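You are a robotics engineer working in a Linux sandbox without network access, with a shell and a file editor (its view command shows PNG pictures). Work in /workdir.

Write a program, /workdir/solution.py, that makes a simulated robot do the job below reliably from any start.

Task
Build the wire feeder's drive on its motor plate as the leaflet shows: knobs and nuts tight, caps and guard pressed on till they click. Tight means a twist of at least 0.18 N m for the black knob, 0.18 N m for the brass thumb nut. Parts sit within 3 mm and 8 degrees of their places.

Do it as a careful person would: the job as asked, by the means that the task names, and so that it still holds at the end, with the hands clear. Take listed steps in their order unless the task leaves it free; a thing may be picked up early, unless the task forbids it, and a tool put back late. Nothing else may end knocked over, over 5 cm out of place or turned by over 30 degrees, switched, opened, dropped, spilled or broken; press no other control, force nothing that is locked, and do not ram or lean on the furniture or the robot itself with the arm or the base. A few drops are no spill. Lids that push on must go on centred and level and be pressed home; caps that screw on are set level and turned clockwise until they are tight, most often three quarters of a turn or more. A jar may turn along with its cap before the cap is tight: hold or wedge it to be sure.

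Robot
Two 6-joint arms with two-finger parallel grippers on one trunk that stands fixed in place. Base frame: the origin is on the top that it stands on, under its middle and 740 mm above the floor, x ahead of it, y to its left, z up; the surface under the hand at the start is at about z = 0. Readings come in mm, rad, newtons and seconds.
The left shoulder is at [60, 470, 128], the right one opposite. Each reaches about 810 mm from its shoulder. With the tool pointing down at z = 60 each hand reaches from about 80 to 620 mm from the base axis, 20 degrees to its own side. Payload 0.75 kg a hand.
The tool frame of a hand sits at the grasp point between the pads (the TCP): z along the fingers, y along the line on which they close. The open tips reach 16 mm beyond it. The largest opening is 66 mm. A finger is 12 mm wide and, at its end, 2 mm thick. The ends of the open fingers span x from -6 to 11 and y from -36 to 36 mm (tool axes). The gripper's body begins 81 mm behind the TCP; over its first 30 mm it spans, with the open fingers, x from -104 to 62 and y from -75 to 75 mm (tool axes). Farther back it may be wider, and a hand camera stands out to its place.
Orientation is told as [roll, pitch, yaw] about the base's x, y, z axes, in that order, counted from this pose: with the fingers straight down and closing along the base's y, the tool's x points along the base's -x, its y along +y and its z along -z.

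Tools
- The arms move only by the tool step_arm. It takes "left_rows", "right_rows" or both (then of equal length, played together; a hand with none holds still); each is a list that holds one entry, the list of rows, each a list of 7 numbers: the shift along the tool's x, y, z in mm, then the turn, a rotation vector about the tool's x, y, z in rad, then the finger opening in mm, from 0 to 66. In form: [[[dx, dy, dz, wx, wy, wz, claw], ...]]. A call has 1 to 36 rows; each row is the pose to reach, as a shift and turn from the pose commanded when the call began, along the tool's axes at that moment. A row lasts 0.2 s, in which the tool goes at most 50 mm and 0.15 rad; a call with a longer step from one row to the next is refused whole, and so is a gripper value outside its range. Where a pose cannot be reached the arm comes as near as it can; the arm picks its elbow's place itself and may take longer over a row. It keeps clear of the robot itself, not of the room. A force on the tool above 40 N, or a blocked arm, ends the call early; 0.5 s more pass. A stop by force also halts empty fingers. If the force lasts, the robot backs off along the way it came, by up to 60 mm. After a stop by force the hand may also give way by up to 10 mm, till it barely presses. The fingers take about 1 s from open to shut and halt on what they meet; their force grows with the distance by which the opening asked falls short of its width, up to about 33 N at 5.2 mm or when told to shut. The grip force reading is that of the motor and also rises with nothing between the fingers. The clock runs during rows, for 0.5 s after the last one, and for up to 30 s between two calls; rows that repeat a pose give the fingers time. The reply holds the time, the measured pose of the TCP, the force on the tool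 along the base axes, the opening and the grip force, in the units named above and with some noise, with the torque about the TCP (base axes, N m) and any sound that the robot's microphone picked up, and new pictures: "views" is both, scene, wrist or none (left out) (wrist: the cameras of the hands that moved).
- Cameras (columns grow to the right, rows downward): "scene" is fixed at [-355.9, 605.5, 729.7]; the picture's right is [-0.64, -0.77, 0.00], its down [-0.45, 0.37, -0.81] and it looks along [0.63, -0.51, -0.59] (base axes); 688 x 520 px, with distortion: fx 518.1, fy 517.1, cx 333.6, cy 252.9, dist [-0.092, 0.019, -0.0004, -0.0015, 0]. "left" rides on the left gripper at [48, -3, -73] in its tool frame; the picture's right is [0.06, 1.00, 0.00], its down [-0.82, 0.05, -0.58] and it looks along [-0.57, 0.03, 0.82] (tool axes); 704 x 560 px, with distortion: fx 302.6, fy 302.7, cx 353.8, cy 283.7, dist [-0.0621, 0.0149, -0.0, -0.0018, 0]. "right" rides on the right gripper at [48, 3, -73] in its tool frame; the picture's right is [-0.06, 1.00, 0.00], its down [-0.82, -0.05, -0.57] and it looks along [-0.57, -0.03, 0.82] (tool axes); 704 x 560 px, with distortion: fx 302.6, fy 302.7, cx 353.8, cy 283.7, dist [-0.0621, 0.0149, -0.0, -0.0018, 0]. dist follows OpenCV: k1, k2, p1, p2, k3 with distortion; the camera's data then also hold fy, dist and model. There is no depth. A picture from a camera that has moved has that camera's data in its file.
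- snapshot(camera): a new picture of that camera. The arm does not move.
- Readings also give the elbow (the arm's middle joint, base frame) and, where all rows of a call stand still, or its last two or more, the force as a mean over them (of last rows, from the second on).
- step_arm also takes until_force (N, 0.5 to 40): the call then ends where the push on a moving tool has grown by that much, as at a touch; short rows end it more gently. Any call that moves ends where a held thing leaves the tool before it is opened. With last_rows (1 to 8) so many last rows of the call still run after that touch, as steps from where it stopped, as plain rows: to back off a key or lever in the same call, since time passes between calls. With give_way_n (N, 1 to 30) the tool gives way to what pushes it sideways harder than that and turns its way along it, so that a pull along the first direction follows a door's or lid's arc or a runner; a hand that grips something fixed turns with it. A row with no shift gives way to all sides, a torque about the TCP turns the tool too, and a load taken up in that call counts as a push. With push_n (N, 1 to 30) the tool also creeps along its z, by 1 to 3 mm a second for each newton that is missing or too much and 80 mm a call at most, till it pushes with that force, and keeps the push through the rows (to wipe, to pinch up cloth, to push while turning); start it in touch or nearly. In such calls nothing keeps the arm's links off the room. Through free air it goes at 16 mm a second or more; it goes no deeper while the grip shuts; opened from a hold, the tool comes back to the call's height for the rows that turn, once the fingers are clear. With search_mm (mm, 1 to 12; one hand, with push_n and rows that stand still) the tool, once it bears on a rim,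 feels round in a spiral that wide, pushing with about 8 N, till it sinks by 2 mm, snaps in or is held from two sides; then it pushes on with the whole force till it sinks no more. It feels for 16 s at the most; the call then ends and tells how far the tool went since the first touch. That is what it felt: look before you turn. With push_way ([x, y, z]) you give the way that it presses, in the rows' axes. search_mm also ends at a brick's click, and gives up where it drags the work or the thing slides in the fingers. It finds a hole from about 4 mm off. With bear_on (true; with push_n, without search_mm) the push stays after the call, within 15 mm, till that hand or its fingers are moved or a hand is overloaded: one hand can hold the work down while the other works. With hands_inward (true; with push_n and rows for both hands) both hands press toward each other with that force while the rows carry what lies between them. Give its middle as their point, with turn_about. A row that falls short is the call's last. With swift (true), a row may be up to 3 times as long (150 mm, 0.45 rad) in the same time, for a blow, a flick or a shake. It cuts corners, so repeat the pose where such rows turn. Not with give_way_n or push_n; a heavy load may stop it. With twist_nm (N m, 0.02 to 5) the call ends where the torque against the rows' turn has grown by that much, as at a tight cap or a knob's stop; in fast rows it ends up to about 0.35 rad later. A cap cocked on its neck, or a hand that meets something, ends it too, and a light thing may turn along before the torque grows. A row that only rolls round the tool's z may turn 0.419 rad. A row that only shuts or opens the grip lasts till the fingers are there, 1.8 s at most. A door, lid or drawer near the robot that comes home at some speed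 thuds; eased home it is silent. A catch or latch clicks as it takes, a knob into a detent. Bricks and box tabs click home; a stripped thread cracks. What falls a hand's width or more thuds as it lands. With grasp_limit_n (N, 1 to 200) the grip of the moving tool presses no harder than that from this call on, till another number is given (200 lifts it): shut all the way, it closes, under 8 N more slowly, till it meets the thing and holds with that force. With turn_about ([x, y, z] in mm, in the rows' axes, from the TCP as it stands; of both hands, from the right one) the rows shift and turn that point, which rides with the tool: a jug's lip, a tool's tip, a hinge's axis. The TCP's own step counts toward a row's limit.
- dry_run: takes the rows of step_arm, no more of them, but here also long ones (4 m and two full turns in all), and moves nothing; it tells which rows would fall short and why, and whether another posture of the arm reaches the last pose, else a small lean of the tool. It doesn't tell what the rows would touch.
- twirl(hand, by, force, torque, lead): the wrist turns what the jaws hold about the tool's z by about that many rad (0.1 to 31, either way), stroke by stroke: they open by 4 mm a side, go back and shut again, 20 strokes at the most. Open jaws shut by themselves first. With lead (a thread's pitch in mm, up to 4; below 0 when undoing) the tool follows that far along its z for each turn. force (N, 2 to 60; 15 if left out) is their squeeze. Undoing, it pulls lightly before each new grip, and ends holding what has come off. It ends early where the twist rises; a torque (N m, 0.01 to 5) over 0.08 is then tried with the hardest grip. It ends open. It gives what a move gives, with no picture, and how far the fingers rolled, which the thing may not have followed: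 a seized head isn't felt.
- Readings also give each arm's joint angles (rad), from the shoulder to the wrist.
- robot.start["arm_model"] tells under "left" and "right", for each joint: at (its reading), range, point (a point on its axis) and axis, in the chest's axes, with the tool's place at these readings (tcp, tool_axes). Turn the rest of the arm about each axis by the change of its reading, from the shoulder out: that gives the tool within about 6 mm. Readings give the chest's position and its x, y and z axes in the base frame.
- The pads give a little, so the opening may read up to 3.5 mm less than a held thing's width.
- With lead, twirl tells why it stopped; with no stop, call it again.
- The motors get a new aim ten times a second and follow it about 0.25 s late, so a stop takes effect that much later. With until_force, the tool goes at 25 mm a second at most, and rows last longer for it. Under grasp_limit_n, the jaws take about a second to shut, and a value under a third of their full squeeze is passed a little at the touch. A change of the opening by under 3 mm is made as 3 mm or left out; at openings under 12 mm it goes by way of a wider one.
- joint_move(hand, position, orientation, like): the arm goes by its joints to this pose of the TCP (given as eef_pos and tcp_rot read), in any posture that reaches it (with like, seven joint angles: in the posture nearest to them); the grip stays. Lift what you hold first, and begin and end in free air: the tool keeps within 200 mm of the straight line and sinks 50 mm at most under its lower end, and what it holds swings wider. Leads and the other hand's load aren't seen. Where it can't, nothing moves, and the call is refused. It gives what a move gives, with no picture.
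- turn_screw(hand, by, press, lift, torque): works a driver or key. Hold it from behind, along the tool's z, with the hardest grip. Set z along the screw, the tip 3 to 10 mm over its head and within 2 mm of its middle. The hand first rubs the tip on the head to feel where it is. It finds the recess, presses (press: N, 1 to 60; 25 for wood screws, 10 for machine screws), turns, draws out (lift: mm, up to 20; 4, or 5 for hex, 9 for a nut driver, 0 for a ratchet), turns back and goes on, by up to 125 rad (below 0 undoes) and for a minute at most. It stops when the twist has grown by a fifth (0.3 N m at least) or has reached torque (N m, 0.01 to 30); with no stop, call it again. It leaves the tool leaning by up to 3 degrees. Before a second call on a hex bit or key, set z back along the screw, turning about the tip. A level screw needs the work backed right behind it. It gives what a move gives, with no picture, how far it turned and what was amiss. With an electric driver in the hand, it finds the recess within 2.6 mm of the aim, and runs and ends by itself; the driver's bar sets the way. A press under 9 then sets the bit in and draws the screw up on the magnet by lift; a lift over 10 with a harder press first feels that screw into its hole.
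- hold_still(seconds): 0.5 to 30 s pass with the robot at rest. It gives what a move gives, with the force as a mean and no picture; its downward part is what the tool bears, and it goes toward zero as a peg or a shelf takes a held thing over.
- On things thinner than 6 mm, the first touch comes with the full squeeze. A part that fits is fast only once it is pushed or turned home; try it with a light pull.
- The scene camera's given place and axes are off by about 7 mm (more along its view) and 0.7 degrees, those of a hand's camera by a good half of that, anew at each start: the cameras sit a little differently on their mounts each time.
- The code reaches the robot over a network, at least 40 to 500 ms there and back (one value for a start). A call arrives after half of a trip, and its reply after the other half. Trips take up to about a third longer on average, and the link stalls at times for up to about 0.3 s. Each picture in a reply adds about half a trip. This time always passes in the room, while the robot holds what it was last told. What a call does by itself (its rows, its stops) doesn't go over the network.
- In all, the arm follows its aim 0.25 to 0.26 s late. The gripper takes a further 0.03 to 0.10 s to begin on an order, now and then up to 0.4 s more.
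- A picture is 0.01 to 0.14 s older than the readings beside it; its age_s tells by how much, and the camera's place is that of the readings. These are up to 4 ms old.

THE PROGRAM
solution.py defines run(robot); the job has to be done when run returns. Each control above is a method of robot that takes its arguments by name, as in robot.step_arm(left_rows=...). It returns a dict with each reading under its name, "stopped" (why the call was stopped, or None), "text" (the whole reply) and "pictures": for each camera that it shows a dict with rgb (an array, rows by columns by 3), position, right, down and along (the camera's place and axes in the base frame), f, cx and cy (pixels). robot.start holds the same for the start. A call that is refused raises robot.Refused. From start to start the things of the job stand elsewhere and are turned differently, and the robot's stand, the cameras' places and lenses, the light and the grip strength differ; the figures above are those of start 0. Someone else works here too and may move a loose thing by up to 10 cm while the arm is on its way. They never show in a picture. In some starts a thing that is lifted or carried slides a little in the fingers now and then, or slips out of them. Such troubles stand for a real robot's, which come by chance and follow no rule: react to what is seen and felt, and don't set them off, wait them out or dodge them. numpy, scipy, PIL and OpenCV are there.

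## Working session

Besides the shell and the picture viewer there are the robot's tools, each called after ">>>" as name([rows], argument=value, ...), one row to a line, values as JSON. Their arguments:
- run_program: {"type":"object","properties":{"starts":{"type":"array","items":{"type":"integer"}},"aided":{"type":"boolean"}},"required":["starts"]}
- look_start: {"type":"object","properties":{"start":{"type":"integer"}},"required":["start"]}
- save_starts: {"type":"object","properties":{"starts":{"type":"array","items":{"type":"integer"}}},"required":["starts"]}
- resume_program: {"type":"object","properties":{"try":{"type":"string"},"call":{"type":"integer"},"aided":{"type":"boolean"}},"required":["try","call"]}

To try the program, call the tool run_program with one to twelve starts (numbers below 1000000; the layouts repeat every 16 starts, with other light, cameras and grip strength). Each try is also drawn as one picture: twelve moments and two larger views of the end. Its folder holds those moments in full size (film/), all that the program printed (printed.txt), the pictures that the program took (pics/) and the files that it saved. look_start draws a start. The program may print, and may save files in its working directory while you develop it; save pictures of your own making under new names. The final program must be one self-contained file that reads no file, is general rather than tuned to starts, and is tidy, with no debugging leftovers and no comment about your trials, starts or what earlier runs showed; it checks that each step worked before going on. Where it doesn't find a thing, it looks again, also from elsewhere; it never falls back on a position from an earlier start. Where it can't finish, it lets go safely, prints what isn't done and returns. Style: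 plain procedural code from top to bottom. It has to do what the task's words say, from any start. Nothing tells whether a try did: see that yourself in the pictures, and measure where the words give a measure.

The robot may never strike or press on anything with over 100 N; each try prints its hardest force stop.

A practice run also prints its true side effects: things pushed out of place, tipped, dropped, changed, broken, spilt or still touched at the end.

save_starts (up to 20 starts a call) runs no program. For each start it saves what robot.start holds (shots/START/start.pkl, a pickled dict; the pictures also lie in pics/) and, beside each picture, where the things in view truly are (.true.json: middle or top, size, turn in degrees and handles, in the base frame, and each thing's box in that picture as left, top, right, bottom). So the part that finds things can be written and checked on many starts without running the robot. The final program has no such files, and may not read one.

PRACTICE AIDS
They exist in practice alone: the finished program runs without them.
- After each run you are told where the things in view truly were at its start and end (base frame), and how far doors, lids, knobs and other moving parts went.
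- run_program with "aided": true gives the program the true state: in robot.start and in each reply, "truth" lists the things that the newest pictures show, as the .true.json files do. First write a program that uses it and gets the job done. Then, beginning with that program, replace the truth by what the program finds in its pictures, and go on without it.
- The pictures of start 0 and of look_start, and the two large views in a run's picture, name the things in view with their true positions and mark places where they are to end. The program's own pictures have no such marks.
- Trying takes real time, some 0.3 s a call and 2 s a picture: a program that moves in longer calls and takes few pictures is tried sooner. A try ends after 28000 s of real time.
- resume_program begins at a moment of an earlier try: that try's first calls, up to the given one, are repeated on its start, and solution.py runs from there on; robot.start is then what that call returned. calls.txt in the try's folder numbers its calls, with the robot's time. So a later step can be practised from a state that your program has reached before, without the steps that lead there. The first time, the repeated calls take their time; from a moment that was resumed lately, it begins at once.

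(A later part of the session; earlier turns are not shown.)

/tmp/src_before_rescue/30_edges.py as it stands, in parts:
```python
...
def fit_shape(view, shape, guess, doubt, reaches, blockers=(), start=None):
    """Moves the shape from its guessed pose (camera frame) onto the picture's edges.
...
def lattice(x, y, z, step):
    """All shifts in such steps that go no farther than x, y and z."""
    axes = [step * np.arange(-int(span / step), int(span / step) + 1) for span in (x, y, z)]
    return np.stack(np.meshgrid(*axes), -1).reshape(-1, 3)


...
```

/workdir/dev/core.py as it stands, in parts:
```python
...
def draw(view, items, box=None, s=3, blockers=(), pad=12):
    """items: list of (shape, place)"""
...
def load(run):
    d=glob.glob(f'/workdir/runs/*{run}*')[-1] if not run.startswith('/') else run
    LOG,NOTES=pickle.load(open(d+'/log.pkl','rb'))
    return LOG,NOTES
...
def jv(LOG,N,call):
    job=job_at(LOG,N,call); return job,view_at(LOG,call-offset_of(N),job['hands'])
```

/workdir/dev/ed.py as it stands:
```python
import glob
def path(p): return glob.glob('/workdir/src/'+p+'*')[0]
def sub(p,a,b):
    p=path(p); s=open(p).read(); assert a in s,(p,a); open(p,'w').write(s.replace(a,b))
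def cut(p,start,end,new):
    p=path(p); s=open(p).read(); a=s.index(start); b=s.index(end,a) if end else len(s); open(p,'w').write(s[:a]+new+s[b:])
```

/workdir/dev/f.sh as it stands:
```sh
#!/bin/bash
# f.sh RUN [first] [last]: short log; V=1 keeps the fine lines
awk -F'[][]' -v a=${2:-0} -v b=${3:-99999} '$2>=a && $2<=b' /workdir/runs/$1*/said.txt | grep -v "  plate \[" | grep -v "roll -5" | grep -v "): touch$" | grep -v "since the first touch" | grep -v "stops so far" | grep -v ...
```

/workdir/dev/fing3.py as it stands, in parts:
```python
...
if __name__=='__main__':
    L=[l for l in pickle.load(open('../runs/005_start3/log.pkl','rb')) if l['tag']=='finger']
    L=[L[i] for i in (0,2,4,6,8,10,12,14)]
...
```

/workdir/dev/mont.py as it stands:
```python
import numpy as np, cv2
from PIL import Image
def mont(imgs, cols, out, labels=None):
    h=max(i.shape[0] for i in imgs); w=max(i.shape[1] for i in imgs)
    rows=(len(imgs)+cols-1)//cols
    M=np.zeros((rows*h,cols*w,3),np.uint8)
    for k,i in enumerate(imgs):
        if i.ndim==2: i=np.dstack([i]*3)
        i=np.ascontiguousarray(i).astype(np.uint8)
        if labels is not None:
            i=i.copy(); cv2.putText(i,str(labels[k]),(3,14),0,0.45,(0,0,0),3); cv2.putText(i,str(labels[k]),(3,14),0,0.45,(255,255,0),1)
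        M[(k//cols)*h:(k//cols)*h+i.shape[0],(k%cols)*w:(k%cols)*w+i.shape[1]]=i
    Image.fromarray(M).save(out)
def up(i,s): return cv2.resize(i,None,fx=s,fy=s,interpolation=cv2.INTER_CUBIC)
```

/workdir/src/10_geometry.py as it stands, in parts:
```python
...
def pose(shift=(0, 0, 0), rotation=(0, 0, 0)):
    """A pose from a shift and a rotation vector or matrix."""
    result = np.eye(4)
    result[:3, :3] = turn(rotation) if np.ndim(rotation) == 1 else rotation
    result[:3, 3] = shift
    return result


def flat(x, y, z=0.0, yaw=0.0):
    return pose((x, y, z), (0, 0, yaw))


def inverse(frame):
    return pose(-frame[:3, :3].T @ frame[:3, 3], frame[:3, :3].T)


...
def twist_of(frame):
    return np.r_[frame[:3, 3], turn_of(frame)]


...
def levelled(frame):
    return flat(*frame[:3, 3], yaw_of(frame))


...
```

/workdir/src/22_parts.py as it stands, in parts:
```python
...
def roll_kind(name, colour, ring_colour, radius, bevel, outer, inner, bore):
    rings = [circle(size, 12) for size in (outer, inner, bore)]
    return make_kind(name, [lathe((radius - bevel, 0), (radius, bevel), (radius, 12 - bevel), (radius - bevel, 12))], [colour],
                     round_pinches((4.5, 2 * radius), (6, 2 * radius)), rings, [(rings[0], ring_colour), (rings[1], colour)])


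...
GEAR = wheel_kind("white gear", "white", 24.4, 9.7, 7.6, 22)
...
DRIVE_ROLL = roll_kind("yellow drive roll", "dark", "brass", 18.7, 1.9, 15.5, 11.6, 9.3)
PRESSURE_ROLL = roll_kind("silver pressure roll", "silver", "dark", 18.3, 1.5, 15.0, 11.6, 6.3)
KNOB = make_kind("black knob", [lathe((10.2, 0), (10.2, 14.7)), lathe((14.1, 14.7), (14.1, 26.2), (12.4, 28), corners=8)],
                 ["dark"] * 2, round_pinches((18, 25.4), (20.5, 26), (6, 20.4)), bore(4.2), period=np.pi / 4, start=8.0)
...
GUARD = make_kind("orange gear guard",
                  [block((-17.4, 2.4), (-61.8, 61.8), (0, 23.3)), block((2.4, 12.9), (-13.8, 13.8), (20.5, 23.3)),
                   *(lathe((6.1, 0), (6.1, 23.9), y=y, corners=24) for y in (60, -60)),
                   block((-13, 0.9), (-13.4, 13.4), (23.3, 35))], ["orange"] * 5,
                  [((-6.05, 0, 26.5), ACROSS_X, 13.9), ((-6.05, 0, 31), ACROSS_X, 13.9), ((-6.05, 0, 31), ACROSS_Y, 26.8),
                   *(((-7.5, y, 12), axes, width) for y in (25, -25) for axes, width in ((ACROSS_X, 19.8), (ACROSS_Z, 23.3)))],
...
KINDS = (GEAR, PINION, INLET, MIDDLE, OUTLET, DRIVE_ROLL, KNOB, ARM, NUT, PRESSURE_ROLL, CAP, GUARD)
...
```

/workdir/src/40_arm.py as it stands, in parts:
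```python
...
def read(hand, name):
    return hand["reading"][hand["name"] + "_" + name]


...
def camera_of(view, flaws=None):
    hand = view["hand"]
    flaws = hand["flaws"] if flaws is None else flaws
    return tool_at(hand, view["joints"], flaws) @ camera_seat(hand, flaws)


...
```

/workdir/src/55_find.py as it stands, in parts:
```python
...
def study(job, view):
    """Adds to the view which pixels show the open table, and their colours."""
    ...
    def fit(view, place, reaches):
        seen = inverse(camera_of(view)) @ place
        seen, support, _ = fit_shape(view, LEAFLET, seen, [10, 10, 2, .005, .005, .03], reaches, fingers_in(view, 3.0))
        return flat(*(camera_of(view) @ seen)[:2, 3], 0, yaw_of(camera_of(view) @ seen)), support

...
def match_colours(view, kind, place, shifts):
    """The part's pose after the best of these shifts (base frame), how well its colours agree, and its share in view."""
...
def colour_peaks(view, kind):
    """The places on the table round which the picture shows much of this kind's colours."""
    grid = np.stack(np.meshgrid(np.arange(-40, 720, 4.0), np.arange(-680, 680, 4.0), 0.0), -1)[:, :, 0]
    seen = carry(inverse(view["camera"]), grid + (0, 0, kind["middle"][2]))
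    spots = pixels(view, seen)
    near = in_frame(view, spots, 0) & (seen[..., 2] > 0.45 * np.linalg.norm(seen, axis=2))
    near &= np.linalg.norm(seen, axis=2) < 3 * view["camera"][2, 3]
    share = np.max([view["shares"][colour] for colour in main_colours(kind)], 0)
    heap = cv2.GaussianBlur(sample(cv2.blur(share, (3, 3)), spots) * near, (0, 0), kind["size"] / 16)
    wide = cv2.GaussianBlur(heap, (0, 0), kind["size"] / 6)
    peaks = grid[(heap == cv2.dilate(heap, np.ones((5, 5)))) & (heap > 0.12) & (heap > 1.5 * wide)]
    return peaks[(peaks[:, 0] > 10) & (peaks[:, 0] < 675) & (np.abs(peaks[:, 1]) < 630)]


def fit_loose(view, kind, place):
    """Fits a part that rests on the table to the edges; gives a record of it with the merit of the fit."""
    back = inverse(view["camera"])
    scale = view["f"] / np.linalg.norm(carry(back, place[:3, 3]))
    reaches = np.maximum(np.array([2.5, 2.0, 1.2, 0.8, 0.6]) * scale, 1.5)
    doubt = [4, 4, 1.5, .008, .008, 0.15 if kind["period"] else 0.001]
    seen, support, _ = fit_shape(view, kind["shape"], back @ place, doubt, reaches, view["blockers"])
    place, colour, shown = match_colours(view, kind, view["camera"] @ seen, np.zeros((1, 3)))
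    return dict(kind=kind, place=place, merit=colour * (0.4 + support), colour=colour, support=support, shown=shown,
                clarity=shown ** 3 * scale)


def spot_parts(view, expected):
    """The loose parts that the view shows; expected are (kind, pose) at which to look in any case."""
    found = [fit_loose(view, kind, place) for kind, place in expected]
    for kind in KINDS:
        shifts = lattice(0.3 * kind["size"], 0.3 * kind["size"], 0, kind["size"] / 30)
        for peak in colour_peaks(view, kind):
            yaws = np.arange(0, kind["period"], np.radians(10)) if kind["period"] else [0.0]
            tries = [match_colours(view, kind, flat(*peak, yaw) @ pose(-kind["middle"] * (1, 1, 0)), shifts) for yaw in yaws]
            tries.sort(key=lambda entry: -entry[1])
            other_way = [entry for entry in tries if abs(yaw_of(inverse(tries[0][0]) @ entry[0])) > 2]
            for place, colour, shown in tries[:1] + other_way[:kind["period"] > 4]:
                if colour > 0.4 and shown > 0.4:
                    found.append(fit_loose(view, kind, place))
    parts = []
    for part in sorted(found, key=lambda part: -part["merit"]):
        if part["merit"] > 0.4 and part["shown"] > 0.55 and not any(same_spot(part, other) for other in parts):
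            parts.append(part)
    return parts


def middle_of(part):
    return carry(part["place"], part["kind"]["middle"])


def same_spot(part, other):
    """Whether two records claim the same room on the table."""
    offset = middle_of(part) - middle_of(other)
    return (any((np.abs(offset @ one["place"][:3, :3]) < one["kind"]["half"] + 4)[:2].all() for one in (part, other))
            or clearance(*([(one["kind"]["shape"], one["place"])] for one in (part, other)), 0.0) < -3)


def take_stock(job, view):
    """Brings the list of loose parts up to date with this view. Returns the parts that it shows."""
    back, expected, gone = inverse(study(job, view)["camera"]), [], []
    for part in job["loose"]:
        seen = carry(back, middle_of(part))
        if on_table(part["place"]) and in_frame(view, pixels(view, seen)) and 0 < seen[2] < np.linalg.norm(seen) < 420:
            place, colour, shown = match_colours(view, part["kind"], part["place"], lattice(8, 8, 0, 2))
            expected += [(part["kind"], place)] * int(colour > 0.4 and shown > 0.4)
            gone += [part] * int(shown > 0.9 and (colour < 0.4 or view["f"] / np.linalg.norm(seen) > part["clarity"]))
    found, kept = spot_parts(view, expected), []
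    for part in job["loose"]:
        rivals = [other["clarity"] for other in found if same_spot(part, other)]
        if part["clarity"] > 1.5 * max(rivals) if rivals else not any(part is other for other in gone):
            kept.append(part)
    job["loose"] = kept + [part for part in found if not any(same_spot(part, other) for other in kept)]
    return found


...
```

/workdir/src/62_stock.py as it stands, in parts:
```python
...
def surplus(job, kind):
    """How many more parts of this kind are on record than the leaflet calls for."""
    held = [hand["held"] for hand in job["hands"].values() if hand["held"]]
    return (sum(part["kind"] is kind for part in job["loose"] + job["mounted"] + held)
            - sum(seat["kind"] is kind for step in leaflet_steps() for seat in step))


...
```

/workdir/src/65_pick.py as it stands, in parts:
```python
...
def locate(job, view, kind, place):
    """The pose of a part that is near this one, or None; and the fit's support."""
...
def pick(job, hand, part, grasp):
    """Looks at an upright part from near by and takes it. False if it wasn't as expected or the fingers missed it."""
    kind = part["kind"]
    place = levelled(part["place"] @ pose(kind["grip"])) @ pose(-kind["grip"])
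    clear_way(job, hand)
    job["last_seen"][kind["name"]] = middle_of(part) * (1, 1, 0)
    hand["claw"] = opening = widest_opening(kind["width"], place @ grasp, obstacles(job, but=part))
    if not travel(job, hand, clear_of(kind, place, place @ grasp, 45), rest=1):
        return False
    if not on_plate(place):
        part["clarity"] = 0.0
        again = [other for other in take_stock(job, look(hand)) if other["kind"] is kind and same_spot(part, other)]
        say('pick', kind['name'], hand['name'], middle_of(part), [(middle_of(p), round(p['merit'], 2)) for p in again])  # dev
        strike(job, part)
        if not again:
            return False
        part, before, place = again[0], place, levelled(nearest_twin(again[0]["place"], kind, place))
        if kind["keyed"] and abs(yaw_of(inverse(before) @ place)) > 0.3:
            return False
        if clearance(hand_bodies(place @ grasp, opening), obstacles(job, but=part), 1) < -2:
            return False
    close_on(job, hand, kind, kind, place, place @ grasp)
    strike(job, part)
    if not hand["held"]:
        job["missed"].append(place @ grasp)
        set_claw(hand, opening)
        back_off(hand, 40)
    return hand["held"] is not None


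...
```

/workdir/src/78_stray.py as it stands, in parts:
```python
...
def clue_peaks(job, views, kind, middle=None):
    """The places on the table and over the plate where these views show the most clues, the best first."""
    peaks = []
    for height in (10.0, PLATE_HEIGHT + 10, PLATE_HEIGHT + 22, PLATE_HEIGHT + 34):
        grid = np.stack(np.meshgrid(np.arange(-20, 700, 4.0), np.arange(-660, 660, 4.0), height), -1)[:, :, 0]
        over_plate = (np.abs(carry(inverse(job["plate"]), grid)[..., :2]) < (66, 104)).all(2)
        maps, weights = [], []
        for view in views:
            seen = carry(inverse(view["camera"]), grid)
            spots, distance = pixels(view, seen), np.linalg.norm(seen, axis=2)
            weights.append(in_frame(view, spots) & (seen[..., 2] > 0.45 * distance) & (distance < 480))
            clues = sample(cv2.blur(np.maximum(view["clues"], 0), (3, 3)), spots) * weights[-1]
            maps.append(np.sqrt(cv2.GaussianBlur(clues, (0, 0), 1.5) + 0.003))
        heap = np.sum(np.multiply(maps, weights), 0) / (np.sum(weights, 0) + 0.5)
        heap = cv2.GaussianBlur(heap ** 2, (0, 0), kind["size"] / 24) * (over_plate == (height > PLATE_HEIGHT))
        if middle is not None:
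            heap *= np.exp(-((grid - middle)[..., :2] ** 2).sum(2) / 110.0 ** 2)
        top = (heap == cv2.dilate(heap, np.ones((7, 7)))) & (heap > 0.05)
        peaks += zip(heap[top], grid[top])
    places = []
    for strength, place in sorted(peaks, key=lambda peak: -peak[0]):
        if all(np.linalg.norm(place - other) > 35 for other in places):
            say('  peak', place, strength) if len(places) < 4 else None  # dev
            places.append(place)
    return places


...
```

View /workdir/pics/t.png

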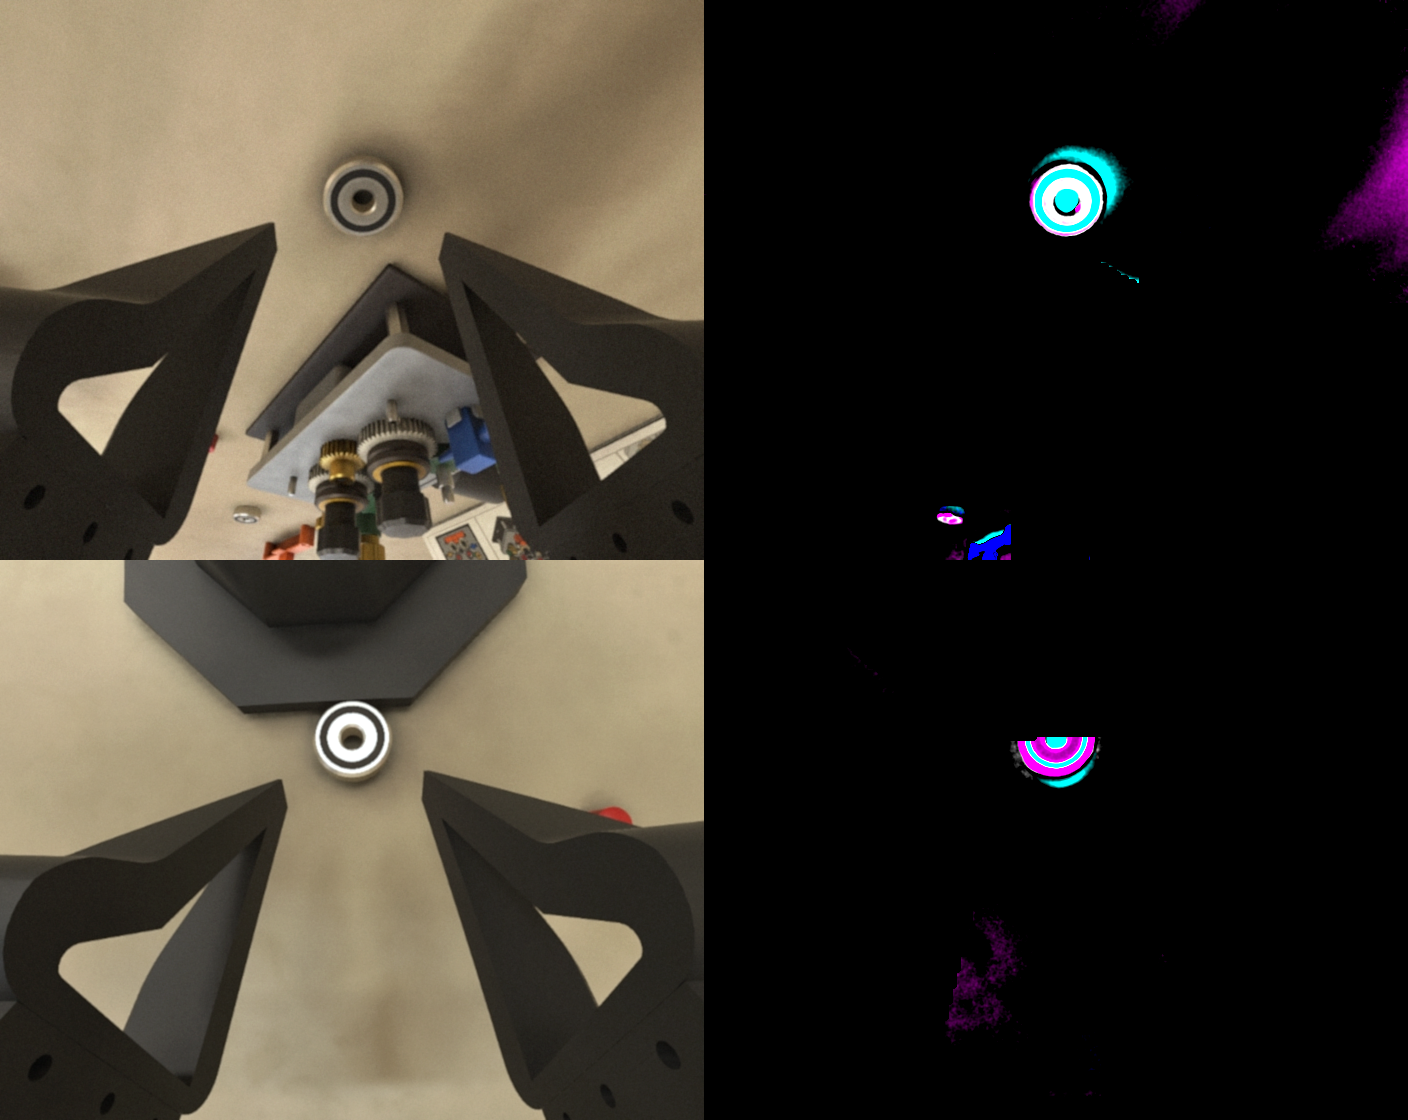

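```bash
cd /workdir/dev; python3 - <<'E'
from core import *
for run,c,spot in (('031_start48',684,(166.5,237.4)),('031_start48',694,(166.5,237.4))):
    LOG,N=load(run); job,view=jv(LOG,N,c); study(job,view)
    for k in (PRESSURE_ROLL,DRIVE_ROLL,KNOB,GEAR):
        pl,col,sh=match_colours(view,k,flat(*spot),lattice(8,8,0,2))
        f=fit_loose(view,k,pl); print(k['name'],{k:round(v,2) for k,v in f.items() if k not in('kind','place')},f['place'][:3,3])
prev=None
for n,a,k in N:
    if a[0]=='state':
        cur=[(p['kind'],p['place'][:2,3].round().tolist(), round(p['merit'],2)) for p in a[1]['loose'] if np.linalg.norm(p['place'][:2,3]-spot)<20 or 'silver' in p['kind']]
        if cur!=prev: print(n,cur)
        prev=cur
E
W=170 ./f.sh 031_start48 0 70;  W=170 ./f.sh 031_start47 0 70
```

```text
silver pressure roll {'merit': 0.55, 'colour': 0.5, 'support': 0.71, 'shown': 1.0, 'clarity': 1.96} [166.68 237.2    0.03]
yellow drive roll {'merit': 0.39, 'colour': 0.51, 'support': 0.36, 'shown': 1.0, 'clarity': 1.97} [168.19 240.28  -1.37]
black knob {'merit': 0.71, 'colour': 0.75, 'support': 0.54, 'shown': 1.0, 'clarity': 1.97} [165.14 238.82  -0.85]
white gear {'merit': 0.05, 'colour': 0.08, 'support': 0.19, 'shown': 1.0, 'clarity': 1.93} [166.94 230.17  -0.58]
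silver pressure roll {'merit': 0.55, 'colour': 0.49, 'support': 0.72, 'shown': 1.0, 'clarity': 1.96} [166.71 236.81  -0.11]
yellow drive roll {'merit': 0.38, 'colour': 0.51, 'support': 0.35, 'shown': 1.0, 'clarity': 1.97} [168.15 239.95  -1.39]
black knob {'merit': 0.72, 'colour': 0.74, 'support': 0.57, 'shown': 1.0, 'clarity': 1.97} [165.24 238.76  -0.28]
white gear {'merit': 0.06, 'colour': 0.11, 'support': 0.16, 'shown': 1.0, 'clarity': 1.96} [171.44 241.39  -0.17]
78 [('silver pressure roll', [166.0, 238.0], 0.78), ('silver pressure roll', [283.0, -212.0], 0.78)]
381 [('silver pressure roll', [283.0, -212.0], 0.78)]
[61] [268.9 101.6 50. 0. 0. -0. ] [0, 0, 0, 0, 0, -1, 2, 0, 1, -1, 0, 0]
[63] look_at right [51.8 -10.7 14.1] []
[65] look_at right [397.4 -127.4 5.7] ['black knob', [373.0, -109.0], 1.1]
[68] look_at left [379.8 271.9 9.0] ['yellow drive roll', [383.0, 272.0], 0.8]
[70] look_at left [437.6 146.6 12.4] ['blue inlet guide', [435.0, 142.0], 0.6]
[63] [214.6 -106.4 50. 0. 0. -0.0] [0, 0, 0, 0, 0, 0, 0, 0, 0, -1, 0, 0]
[65] look_at right [279.6 -290.2 6.2 ] ['yellow drive roll', [282.0, -289.0], 0.7]
[67] look_at right [335.6 -313.9 15.8 ] ['green pressure arm', [336.0, -312.0], 0.8]
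[70] look_at left [96.9 154.0 13.1] ['blue inlet guide', [97.0, 152.0], 0.6]
```

```bash
cd /workdir/dev; V=1 W=150 ./f.sh 031_start55 742 870 | grep -v relax; echo; V=1 W=150 ./f.sh 031_start58 488 505 | grep -v relax;  grep -c jumped ../runs/031*/said.txt | tr '\n' ' ' | sed 's/..\/runs\///g'
```

```text
[742] pick orange gear guard right [427.6 -177.6 15.5] [[432.4, -179.3, 17.9], 0.5]
[745] at grip [0.2 -0.4 -1.9] 0.5
[746] width 14.3 13.9
[749] held [0.9, -0.0, 3.9, 0.1, -1.2, 0.3] 0.5 0.5
[749] offset [2.8 -2.9 25.0 1.5 -0.0 -0.5]
[755] lined [2.0 1. 29.2 ]
[756] down [1.6 -1.7 13.4 ] [-0.1, -2.2, -0.7]
[758] STOP right hand: it sank and bears again, or is held from two sides
[758] searched -1.5
[765] felt [-0.0 -6.5 2.2] [-0.8, 0.0, -0.9]
[766] held [-0.4, -0.0, 0.6, 0.2, 1.2, 0.0] 0.5 0.5
[766] offset [0.1 -6.3 1.4 -0.5 -0.2 -0.0]
[768] held [-0.0, -0.0, -0.1, 0.3, 0.1, 0.0] 0.5 0.5
[768] offset [1.1 -4.0 41.1 0.4 -0.8 -0.1]
[772] lined [0.3 -0.7 27.1 ]
[773] down [0.2 -1.2 12.6] [-0.2, -1.1, 0.0]
[775] STOP right hand: it sank and bears again, or is held from two sides
[775] searched -2.2
[782] felt [0.5 -6.7 1.5] [-0.1, -0.2, 0.7]
[783] held [-0.5, 0.0, 0.4, 0.0, 1.4, 0.0] 0.5 0.5
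[783] offset [0.3 -6.8 0.6 -1.1 -0.0 0.0]
[785] held [-0.1, -0.0, -0.1, 0.3, 0.2, 0.0] 0.5 0.5
[785] offset [0.3 -7.5 39.4 -0.3 -0.5 0.2 ]
[788] lined [-0.0 -0.3 28.5]
[789] down [-0.6 -0.8 12.7 ] [-1.3, -2.2, 0.3]
[792] STOP right hand: it sank and bears again, or is held from two sides
[792] searched -2.7
[802] felt [0.5 -3.8 1.1] [0.0, 0.0, 0.2]
[803] held [0.2, 0.1, -0.2, -0.1, 0.9, -0.2] 0.5 0.5
[803] offset [0.1 -5.1 1.3 -1.6 0.0 -0.0]
[805] held [-0.0, -0.0, -0.0, 0.2, -0.0, 0.0] 0.5 0.5
[805] offset [0.1 -4.5 39.2 -0.4 -0.4 -0.3]
[806] lined [0.2 -0.1 25.3]
[807] down [0.2 -0.4 11.9] [-0.8, -1.2, 0.6]
[809] STOP right hand: it sank and bears again, or is held from two sides
[809] searched -3.0
[819] felt [0.9 -3. 1.2] [0.5, 1.7, 0.1]
[820] held [0.1, 0.0, -0.1, -0.1, 0.3, 0.1] 0.5 0.5
[820] offset [0.8 -4.3 1.7 -1.4 0.1 -0.1]
[821] not inserted
[823] held [-0.1, 0.1, 0.1, 0.1, 0.0, -0.0] 0.5 0.5
[823] put_down right [241.9 -221.1 0. 0. 0. -0.5] 0.0 0.0
[825] down [-0.3 -0.6 4.5] [0.2, 0.8, 2.4]
[830] search orange gear guard [239.7 -220.4 10. ]
[838] stray orange gear guard [234.9 -228.3 17.4] [0, 0.4, 0.6, 1.2, 53, 0.5, 0.4, 0.9, 4, 0.4, 0.4, 0.9]
[838] direct right 0.9 0.4
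[840] pick orange gear guard right [234.9 -228.3 17.4] [[235.5, -228.1, 17.6], 0.9]
[843] at grip [0.7 -1.0 1.4] 0.7
[844] width 14.3 13.9
[847] held [0.0, 0.1, 2.6, -0.1, -2.3, 0.1] 0.5 0.7
[847] slid? [-0.2, 0.0, 5.2, -0.3, 0.3, 0.2] 0.7 
[847] offset [-0.6 -0.8 25.6 2.4 0.3 0.0]
[851] lined [0.6 0.2 26.1]
[852] down [1.8 -0.0 4.7] [1.2, 1.4, 4.0]
[854] searched 0.6
[863] felt [0.9 -1.6 4.1] [-0.3, -0.4, 1.0]
[864] held [0.2, 0.2, 0.3, -0.4, 0.6, 0.4] 0.6 0.7
[864] slid? [-0.2, 0.1, 2.1, -0.7, 2.9, 0.5] 0.6 
[864] offset [1.3 0.4 3.7 2.3 -0.6 0.2]
[866] held [-0.4, -0.0, 0.9, -0.2, 1.8, -0.1] 0.6 0.7
[866] offset [1.0 -0.2 36.2 1.1 -0.6 0.1]
[869] lined [0.5 -0.0 27.7]
[870] down [1.4 0.3 2.3] [0.4, -0.6, 4.6]

[489] lined [0.2 0.2 41.2]
[490] down [-0.4 0.1 29.5] [2.5, 5.4, 0.8]
[501] felt [-0.0 0.2 4.0] [-2.2, -4.1, -2.9]
[502] held [0.1, -0.0, -0.0, -0.0, 0.0, 0.2] 0.7 0.8
[502] slid? [0.0, -0.0, 0.1, -0.1, 0.1, 0.1] 0.7 
[502] offset [-0.0 0.7 4.2 -0.2 -1.1 0.3]
[503] not inserted
031_start47/said.txt:0 031_start48/said.txt:0 031_start49/said.txt:0 031_start50/said.txt:0 031_start52/said.txt:0 031_start53/said.txt:0 031_start55/said.txt:1 031_start56/said.txt:0 031_start58/said.txt:0 031_start60/said.txt:0 031_start61/said.txt:0 031_start62/said.txt:0 
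```

```bash
cd /workdir/dev; cat ../src/30_edges.py | sed -n 60,156p; python3 - <<'E'
from core import *
LOG,N=load('031_start55')
ims=[]
job,view=jv(LOG,N,742)
part=[p for p in job['loose'] if p['kind'] is GUARD][0]; print(twist_of(part['place']),part['merit'])
f=[p for p in take_stock(job,view) if p['kind'] is GUARD][0]; print(twist_of(f['place']),f['merit'],f['support'],f['colour'])
ims.append(draw(view,[(GUARD['shape'],inverse(camera_of(view))@f['place'])],box=(100,0,604,400),s=1.4,blockers=view['blockers']))
job,view=jv(LOG,N,745)
seen,sup=locate(job,view,GUARD,levelled(f['place'])); print(twist_of(seen),sup)
ims.append(draw(view,[(GUARD['shape'],inverse(camera_of(view))@seen)],box=(100,0,604,400),s=1.4,blockers=view['blockers']))
for d in range(-10,11,2):
    r=fit_loose(view,GUARD,seen@pose((0,d,0))); print(d,twist_of(inverse(seen)@r['place']),round(r['support'],2),round(r['colour'],2))
cv2.imwrite('/workdir/pics/t.png',np.hstack(ims)[:,:,::-1])
E
```

```text
    tensor = sample(view["tensor"], spots)
    nx, ny = normals[..., 0], normals[..., 1]
    across = tensor[..., 0] * nx * nx + 2 * tensor[..., 1] * nx * ny + tensor[..., 2] * ny * ny
    return np.sqrt(np.maximum(across - 2 * (tensor[..., 0] + tensor[..., 2] - across), 0))


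def prepare_edges(view):
    """Adds the colour gradients' outer product to the view; dark and bright areas count alike."""
    view["gain"] = np.float32(165 / max(np.percentile(view["rgb"][:230], 70), 10))
    image = cv2.GaussianBlur(40 * np.log(view["rgb"].astype(np.float32) * view["gain"] + 50), (0, 0), 0.8)
    across, down = (cv2.Scharr(image, cv2.CV_32F, *order, scale=1 / 32) for order in ((1, 0), (0, 1)))
    view["tensor"] = np.dstack([(across * across).sum(2), (across * down).sum(2), (down * down).sum(2)])
    view["grain"] = 0.6 + 2.0 * np.sqrt(np.percentile(view["tensor"][..., 0] + view["tensor"][..., 2], 40))


def nearest_edges(view, spots, normals, reach):
    """For each spot the distance along its normal to the likeliest edge, and how clear that edge is (0 to 1)."""
    steps = np.arange(-np.ceil(reach + 1.5), np.ceil(reach + 1.5) + 0.1, 0.5)
    strength = edge_strength(view, spots[:, None] + normals[:, None] * steps[:, None], normals[:, None])
    strength = cv2.GaussianBlur(strength.astype(np.float32), (5, 1), 1.0)
    left, middle, right = strength[:, :-2], strength[:, 1:-1], strength[:, 2:]
    clear = np.where((middle >= left) & (middle > right), middle ** 2 / (middle ** 2 + view["grain"] ** 2), 0)
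    merit = clear * np.sqrt(middle) * np.exp(-(steps[1:-1] / reach) ** 2)
    pick = (np.arange(len(spots)), merit.argmax(1))
    bend = np.minimum(left[pick] - 2 * middle[pick] + right[pick], -1e-6)
    return steps[1:-1][pick[1]] + np.clip(0.25 * (left[pick] - right[pick]) / bend, -0.3, 0.3), clear[pick]


def edge_slopes(view, place, points, normals):
    """How far the points move along their normals in the picture for a shift and a turn of the shape."""
    seen = carry(place, points)
    spots = pixels(view, seen)
    shift = np.stack([((pixels(view, seen + 0.01 * axis) - spots) * normals).sum(1) * 100 for axis in place[:3, :3].T], 1)
    return np.c_[shift, np.cross(points, shift)]


def fit_shape(view, shape, guess, doubt, reaches, blockers=(), start=None):
    """Moves the shape from its guessed pose (camera frame) onto the picture's edges.

    doubt: how far the guess may be off along and about the shape's axes; reaches: pixels searched in each round.
    Returns the pose, the share of the edges that are confirmed, and what the picture tells (inverse covariance).
    """
    place = guess if start is None else start
    trust = np.diag(1 / np.asarray(doubt, float) ** 2)
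    told = np.zeros((6, 6))
    for reach in reaches:
        points, tangents, weights = seen_edges(view, shape, place, blockers)
        if len(points) < 12:
            return place, 0.0, told
        spots, normals = edge_normals(view, carry(place, points), tangents @ place[:3, :3].T)
        offsets, clear = nearest_edges(view, spots, normals, reach)
        slopes = edge_slopes(view, place, points, normals)
        back, step = twist_of(inverse(place) @ guess), np.zeros(6)
        for softness in np.array([1.0, 0.5, 0.3, 0.25]) * reach + 0.25:
            agree = clear / (1 + ((offsets - slopes @ step) / softness) ** 2) ** 2
            pull = slopes.T * weights * agree / (1 + 0.15 * reach ** 2)
            told = pull @ slopes
            step = np.linalg.solve(told + trust, pull @ offsets + trust @ back)
        place = place @ pose(step[:3], step[3:])
    agree = clear * np.exp(-((offsets - slopes @ step) / 1.3) ** 2)
    return place, (weights * agree).sum() / weights.sum(), told


def edge_maps(view, blur):
    """For eight directions, how clear an edge runs near each pixel."""
    if ("maps", blur) not in view:
        tensor = view["tensor"]
        maps = []
        for angle in np.arange(8) * np.pi / 8:
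            nx, ny = np.float32(np.cos(angle)), np.float32(np.sin(angle))
            across = tensor[..., 0] * nx * nx + 2 * tensor[..., 1] * nx * ny + tensor[..., 2] * ny * ny
            power = np.maximum(across - 2 * (tensor[..., 0] + tensor[..., 2] - across), 0)
            maps.append(cv2.GaussianBlur(power / (power + np.float32(2 * view["grain"] ** 2)), (0, 0), blur))
        view["maps", blur] = np.array(maps)
    return view["maps", blur]


def lattice(x, y, z, step):
    """All shifts in such steps that go no farther than x, y and z."""
    axes = [step * np.arange(-int(span / step), int(span / step) + 1) for span in (x, y, z)]
    return np.stack(np.meshgrid(*axes), -1).reshape(-1, 3)


def shift_shape(view, shape, place, shifts, blockers=(), blur=1.5):
    """The pose, moved by the shift (shape's axes) that lays the shape best on the edges, and how well (0 to 1)."""
    points, tangents, weights = seen_edges(view, shape, place, blockers)
    if len(points) < 12:
        return place, 0.0
    every = slice(None, None, 1 + len(points) // 200)
    points, weights = carry(place, points[every]), weights[every]
    normals = edge_normals(view, points, tangents[every] @ place[:3, :3].T)[1]
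    directions = np.round(np.arctan2(normals[:, 1], normals[:, 0]) * 8 / np.pi).astype(int) % 8
    spots = np.round(pixels(view, points + (shifts @ place[:3, :3].T)[:, None])).astype(int)
    maps = edge_maps(view, blur)
    votes = maps[directions, spots[..., 1] % maps.shape[1], spots[..., 0] % maps.shape[2]] * in_frame(view, spots)
    votes = votes @ weights / weights.sum()
    return place @ pose(shifts[votes.argmax()]), votes.max()
[ 427.26 -179.78   -2.      0.      0.01   -1.7 ] 0.6908664832961945
[ 432.15 -181.62    0.48   -0.      0.     -1.7 ] 0.5165998392957287 0.5199874298158997 0.5615292367626222
[ 432.38 -181.02    1.14   -0.      0.     -1.7 ] 0.5110405477717082
-10 [-0.03 -7.36 -0.2  -0.   -0.    0.  ] 0.7 0.7
-8 [ 0.02 -6.31 -0.55 -0.01 -0.    0.  ] 0.74 0.75
-6 [ 0.02 -6.31 -0.56 -0.01 -0.    0.  ] 0.74 0.75
-4 [ 0.02 -6.3  -0.56 -0.01 -0.    0.  ] 0.74 0.75
-2 [ 0.08 -3.82 -0.11 -0.   -0.   -0.  ] 0.6 0.69
0 [ 0.02 -0.    0.04 -0.   -0.   -0.  ] 0.51 0.65
2 [ 0.02  0.    0.04 -0.   -0.   -0.  ] 0.51 0.65
4 [-0.07  3.57 -0.06 -0.    0.    0.  ] 0.47 0.63
6 [-0.07  6.02 -0.09 -0.    0.    0.  ] 0.46 0.59
8 [-0.07  8.04  0.02 -0.    0.    0.  ] 0.45 0.53
10 [-0.08 10.07  0.04 -0.    0.    0.  ] 0.44 0.52
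```

View /workdir/pics/t.png

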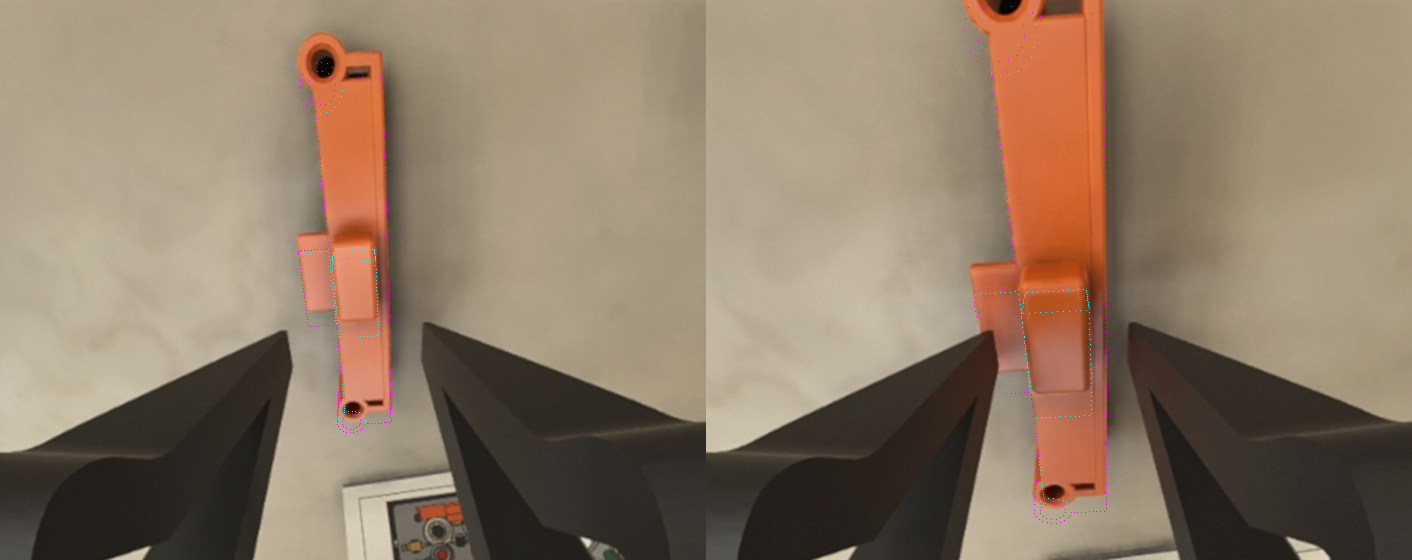

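```bash
cd /workdir/dev; for d in ../runs/031_* ../runs/029_start{32,33,35,36,38,39,41,42,43,46}; do echo -n "${d#../runs/}: "; awk '/pick orange/{f=1} f' $d/said.txt | grep -E "at grip|held|slid|down|searched|felt" | head -7 | sed -E 's/^\[[0-9]+\] +//; s/[()]//g; s/  +/ /g; s/(\.[0-9])[0-9]/\1/g; s/\] \[.*//' | tr '\n' '|' | cut -c1-250; echo; done
```

```text
031_start47: at grip [-0.5 1.5 -3.5] 0.7|at grip [-0.0 -0.5 0.8] 0.7|held [0.0, -0.1, 0.0, -0.1, 0.1, 0.2] 0.7 0.7|down [0.3 0.4 0.9|held [0.1, -0.1, 0.3, -0.1, 0.4, -0.1] 0.6 0.7|

031_start48: 
031_start49: at grip [-0.8 -0.2 -0.1] 0.6|held [0.3, 0.2, -0.9, -0.1, 0.8, 0.2] 0.6 0.6|down [0.6 0.2 1.3|held [0.4, 0.0, 0.0, -0.1, 0.4, 0.1] 0.6 0.6|

031_start50: at grip [-2. 0.0 0.7 ] 0.7|held [-0.1, 0.1, 0.3, -0.2, 0.2, 0.4] 0.7 0.7|down [0.3 0.4 2.0|held [-0.2, 0.1, 0.2, -0.3, 0.2, 0.0] 0.7 0.7|

031_start52: at grip [ 0.0 -0.6 -0.0] 0.6|held [0.5, -0.1, 1.0, 0.0, -0.8, -0.3] 0.3 0.6|slid? [-0.1, 0.0, 7.9, -0.4, 0.6, 0.0] 0.6 SLID|held [0.1, 0.1, -0.2, 0.0, -0.3, -0.1] 0.6 0.6|put_down right [ 241.9 -221.1 0. 0. 0. -0.5] 0.0 0.0|down [-0.2 2.8 4.9|at grip

031_start53: at grip [ 0.7 -0.2 -1.6] 0.7|held [-0.0, 0.1, 1.9, -0.0, -0.2, -0.0] 0.6 0.7|slid? [0.0, 0.1, 2.7, -0.2, 0.1, 0.0] 0.6 |down [0.1 0.1 2.2|held [0.0, -0.1, 0.7, -0.1, 0.6, 0.1] 0.6 0.7|

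031_start55: at grip [ 0.2 -0.4 -1.9] 0.5|held [0.9, -0.0, 3.9, 0.1, -1.2, 0.3] 0.5 0.5|down [ 1.6 -1.7 13.4 |STOPPED step_arm stopped in row 3 right hand: it sank and bears again, or is held from two sides|searched -1.5|felt [-0.0 -6.5 2.2|held [-0.4, -0.0, 0.6,

031_start56: at grip [-0.1 0.4 0.7] 0.6|held [-0.0, 0.1, 0.1, 0.0, 0.1, 0.3] 0.7 0.6|put_down right [117.7 40. 0. 0. 0. 3.1] 0.0 0.0|down [ 2.2 -1.3 6.3|at grip [-1.2 0.8 -0.8] 0.7|held [-0.1, 0.0, -0.3, -0.1, 0.2, -0.1] 0.7 0.7|down [0.0 0.2 3.6|

031_start58: at grip [-0.4 0.9 -0.8 ] 0.7|held [0.0, 0.2, -0.1, -0.1, 0.4, -0.1] 0.7 0.7|put_down right [122.2 40. 0. 0. 0. 0. ] 0.0 0.0|down [1.9 1.8 6.2|at grip [-2.2 -0.1 0.4] 0.7|at grip [0.6 0.5 0.7] 0.7|held [-0.1, 0.2, 0.1, 0.1, 0.0, 0.2] 0.6 0.7|

031_start60: at grip [ 0.7 0.1 -1.1] 0.7|held [-0.2, 0.0, -0.2, -0.1, 0.3, 0.1] 0.7 0.7|down [0.5 0.0 3.1|held [0.2, 0.1, 0.1, -0.3, 0.1, -0.0] 0.7 0.7|

031_start61: at grip [-0.4 -0.5 0.0] 0.6|held [0.1, 0.2, 0.2, -0.1, -0.0, 0.2] 0.7 0.6|down [1.1 1.3 1.7|held [0.1, -0.0, 0.2, 0.0, -0.1, 0.1] 0.6 0.6|

031_start62: at grip [-1.5 2.5 -0.7] 0.6|held [0.1, 0.3, -0.1, -0.2, 0.4, -0.2] 0.7 0.6|put_down right [122.2 40. 0. 0. 0. 0. ] 0.0 0.0|down [ 0.6 -1.1 6.4|at grip [-0.7 -0.1 0.4 ] 0.7|held [0.0, -0.2, -0.5, 0.2, 0.4, -0.0] 0.7 0.7|down [ 0.0 -1. 1.4|

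029_start32: at grip [0.4 1.0 1.1] 0.7|held [-0.2, -0.2, -0.2, 0.3, 0.3, 0.0] 0.7 0.7|put_down right [117.7 -60. 0. 0. 0. 3.1] 0.0 0.0|down [ 1.3 -1.0 5.0|at grip [-0.3 0.4 -1.6] 0.7|held [-0.1, 0.2, -0.3, 0.1, 0.3, 0.1] 0.7 0.7|down [ 0.5 -0.3 2.0|

029_start33: at grip [ 0.3 -1.1 -2.0] 0.4|held [-0.0, 0.0, 0.2, -0.0, 0.3, -1.1] 0.4 0.4|put_down right [121.9 -58.8 0. 0. 0. 0.5] 0.0 0.0|down [ 1.1 0. 15.8|at grip [-0.7 0.7 0.4] 0.4|held [0.6, 0.0, -0.1, -0.4, -0.6, 0.2] 0.5 0.4|put_down right [381.1 -1.9 0. 0

029_start35: at grip [ 2.0 -0.8 0.0] 0.7|at grip [-0.3 1. -0.0] 0.7|held [-0.2, 0.1, -0.2, -0.1, 0.1, -0.0] 0.7 0.7|down [ 0.6 -0.1 1.6|held [0.1, 0.0, 0.2, -0.1, 0.3, 0.1] 0.7 0.7|

029_start36: at grip [-0.6 -0.4 0.3] 0.7|held [-0.4, 0.2, -0.0, -0.1, 0.6, 0.0] 0.7 0.7|down [ 0.5 -0.1 1.7|held [0.2, 0.0, 0.2, -0.1, 0.7, 0.3] 0.7 0.7|

029_start38: at grip [-1.5 0.9 -2.7] 0.7|at grip [-0.0 -0.7 -0.2 ] 0.7|held [-0.1, 0.1, -0.4, 0.1, 0.3, 0.2] 0.7 0.7|put_down right [122.2 40. 0. 0. 0. 0. ] 0.0 0.0|down [1.6 0.5 5.2|at grip [ 0.6 -0.3 -0.0] 0.7|STOPPED step_arm stopped in row 7 left hand: the he

029_start39: at grip [ 0.4 1.2 -2.2] 0.5|held [1.3, -0.1, -0.1, 0.0, 1.1, 0.4] 0.5 0.5|down [-1.1 -1.1 14.2|STOPPED step_arm stopped in row 3 right hand: it sank and bears again, or is held from two sides|felt [ 1.3 -3.3 1.7|held [-0.4, -0.1, 0.7, -0.0, 0.7, -0.3

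029_start41: at grip [-2.8 0.5 0.2] 0.7|at grip [-0.0 0.2 0.1] 0.7|held [0.4, 0.2, -1.0, -0.1, 0.7, 0.1] 0.6 0.7|down [0.2 0.7 1.7|held [0.0, 0.0, 0.3, 0.0, -0.3, 0.1] 0.7 0.7|

029_start42: at grip [-0.8 -0.6 0.2] 0.7|held [-0.1, 0.2, 0.2, -0.2, 0.2, 0.2] 0.7 0.7|put_down right [122.2 40. 0. 0. 0. 0. ] 0.0 0.0|down [ 1.3 -0.1 5.5|at grip [-1.2 0.8 0.8] 0.7|held [0.0, -0.2, -0.2, 0.2, 0.1, -0.1] 0.7 0.7|down [ 0.0 -0.8 2.1|

029_start43: at grip [-2.0 -0.3 0.9] 0.5|at grip [-1.0 -0.0 -0.3 ] 0.5|held [-0.4, 0.3, 0.4, -0.1, 0.2, 0.0] 0.5 0.5|put_down right [122.2 20. 0. 0. 0. 0. ] 0.0 0.0|down [2.3 0.1 5.7 |at grip [-0.5 -1.5 0.2] 0.7|held [-0.1, -0.2, 0.1, 0.1, 0.3, -0.1] 0.7 0.7|

029_start46: at grip [-0.3 1.2 0.4] 0.7|held [0.1, -0.1, 0.3, -0.3, 0.3, 0.2] 0.7 0.7|put_down right [122.2 40. 0. 0. 0. 0. ] 0.0 0.0|down [-1.4 -0. 5.5|at grip [-0.1 0.3 0.5] 0.7|held [-0.0, 0.1, 0.1, 0.3, 0.1, -0.1] 0.6 0.7|down [-0.0 0.5 6.5 |
```

```bash
cd /workdir/dev; cat > e1.py <<'E'
from ed import *
sub('55_find','np.arange(-40, 720, 4.0)','np.arange(-160, 720, 4.0)')
sub('55_find','(peaks[:, 0] > 10) & ','(peaks[:, 0] > -130) & ')
sub('78_stray','np.arange(-20, 700, 4.0)','np.arange(-140, 700, 4.0)')
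sub('22_parts','''[(rings[0], ring_colour), (rings[1], colour)])''','''
                     list(zip(rings, (ring_colour, colour, "dark"))))''')
sub('22_parts','''rings, \n''','''rings,\n''')
sub('55_find','''    seen, support, _ = fit_shape(view, kind["shape"], back @ place, doubt, reaches, view["blockers"])
    place, colour''','''    starts = [back @ place]
    if kind is GUARD:
        starts += [starts[0] @ pose((0, along, 0)) for along in (-12, -8, -4, 4, 8, 12)]
    seen, support, _ = max((fit_shape(view, kind["shape"], start, doubt, reaches, view["blockers"]) for start in starts),
                           key=lambda fit: fit[1])
    place, colour''')
cut('55_find','''def spot_parts(''','''    for kind in KINDS:''','''def superfluous(job, part):
    """Whether all the parts of this one's kind are accounted for elsewhere, and better."""
    worse = [other for other in job["loose"] if other["kind"] is part["kind"]
             and (other["merit"] < part["merit"] or same_spot(part, other))]
    return surplus(job, part["kind"]) >= len(worse)


def spot_parts(job, view, expected):
    """The loose parts that the view shows; expected are (kind, pose) at which to look in any case."""
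    found = [fit_loose(view, kind, place) for kind, place in expected]
''')
cut('55_find','''                if colour > 0.4 and shown > 0.4:''','''def middle_of''','''                if colour > 0.4 and shown > 0.4:
                    found.append(fit_loose(view, kind, place))
    found = [part for number, part in enumerate(found)
             if part["merit"] > 0.4 and part["shown"] > (0.4 if number < len(expected) else 0.55)]
    parts = []
    for part in sorted(found, key=lambda part: 0.3 * superfluous(job, part) - part["merit"]):
        if not any(same_spot(part, other) for other in parts):
            parts.append(part)
    return parts


''')
sub('55_find','spot_parts(view, expected), []','spot_parts(job, view, expected), []')
sub('65_pick','''        if not again:
            return False
''','''        if not again:
            job["missed"].append(place @ grasp)
            return False
''')
E
python3 e1.py; sed -n '/^def roll_kind/,/^def guide_kind/p' ../src/22_parts.py; cat > t2.py <<'E'
from core import *
import re
for run in ('029_start33','029_start39','029_start43','031_start55','031_start60'):
    LOG,N=load(run); L=open(glob.glob(f'/workdir/runs/{run}/said.txt')[0]).read()
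    for m in re.finditer(r'\[(\d+)\] pick orange',L):
        c=int(m.group(1)); job,view=jv(LOG,N,c); t=time.time()
        print(run,c,[(twist_of(p['place'])[[0,1,2,5]],round(p['merit'],2),round(p['support'],2)) for p in take_stock(job,view) if p['kind'] is GUARD],round(time.time()-t,1))
for run,cs,spot in (('031_start48',(684,694,704),(166.5,237.4)),('031_start47',(644,656,666),(174.5,-462.3))):
    LOG,N=load(run)
    for c in cs:
        job,view=jv(LOG,N,c); job['loose']=[p for p in job['loose'] if np.linalg.norm(p['place'][:2,3]-spot)>20]+[dict(kind=PRESSURE_ROLL,place=flat(*spot),merit=1,clarity=0)]
        print(run,c,[(p['kind']['name'],round(p['merit'],2),round(p['shown'],2)) for p in take_stock(job,view) if np.linalg.norm(p['place'][:2,3]-spot)<20])
E
python3 t2.py
```

```text
def roll_kind(name, colour, ring_colour, radius, bevel, outer, inner, bore):
    rings = [circle(size, 12) for size in (outer, inner, bore)]
    return make_kind(name, [lathe((radius - bevel, 0), (radius, bevel), (radius, 12 - bevel), (radius - bevel, 12))], [colour],
                     round_pinches((4.5, 2 * radius), (6, 2 * radius)), rings,
                     list(zip(rings, (ring_colour, colour, "dark"))))


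def guide_kind(name, colour, spouts, period):
029_start33 515 [(array([ 418.68, -154.6 ,    0.71,    2.74]), 0.86, 0.76)] 1.6
029_start33 575 [(array([376.95,  -3.41,   0.36,  -1.06]), 0.86, 0.71)] 1.3
029_start39 632 [(array([ 426.32, -180.26,   -0.09,   -1.7 ]), 0.67, 0.67)] 1.4
029_start39 641 [(array([ 426.18, -180.22,   -0.35,   -1.7 ]), 0.72, 0.67)] 1.7
029_start39 681 [(array([ 242.94, -224.04,   -0.03,   -0.52]), 0.94, 0.77)] 1.2
029_start43 517 [(array([ 412.36, -109.8 ,    1.41,    0.31]), 0.85, 0.73)] 1.3
029_start43 532 [(array([123.83,  23.9 ,   1.77,  -0.  ]), 0.83, 0.77)] 1.4
031_start55 742 [(array([ 426.14, -180.69,    0.31,   -1.7 ]), 0.75, 0.71)] 1.6
031_start55 840 [(array([ 237.41, -229.28,    0.14,   -0.51]), 0.95, 0.78)] 1.2
031_start60 625 [(array([ 433.5 , -262.73,    1.34,   -0.39]), 0.92, 0.76)] 1.4
031_start48 684 [('silver pressure roll', 0.62, 1.0)]
031_start48 694 [('silver pressure roll', 0.63, 1.0)]
031_start48 704 [('silver pressure roll', 0.62, 1.0)]
031_start47 644 [('silver pressure roll', 0.51, 0.54)]
031_start47 656 [('silver pressure roll', 0.51, 0.54)]
031_start47 666 [('silver pressure roll', 0.52, 0.54)]
```

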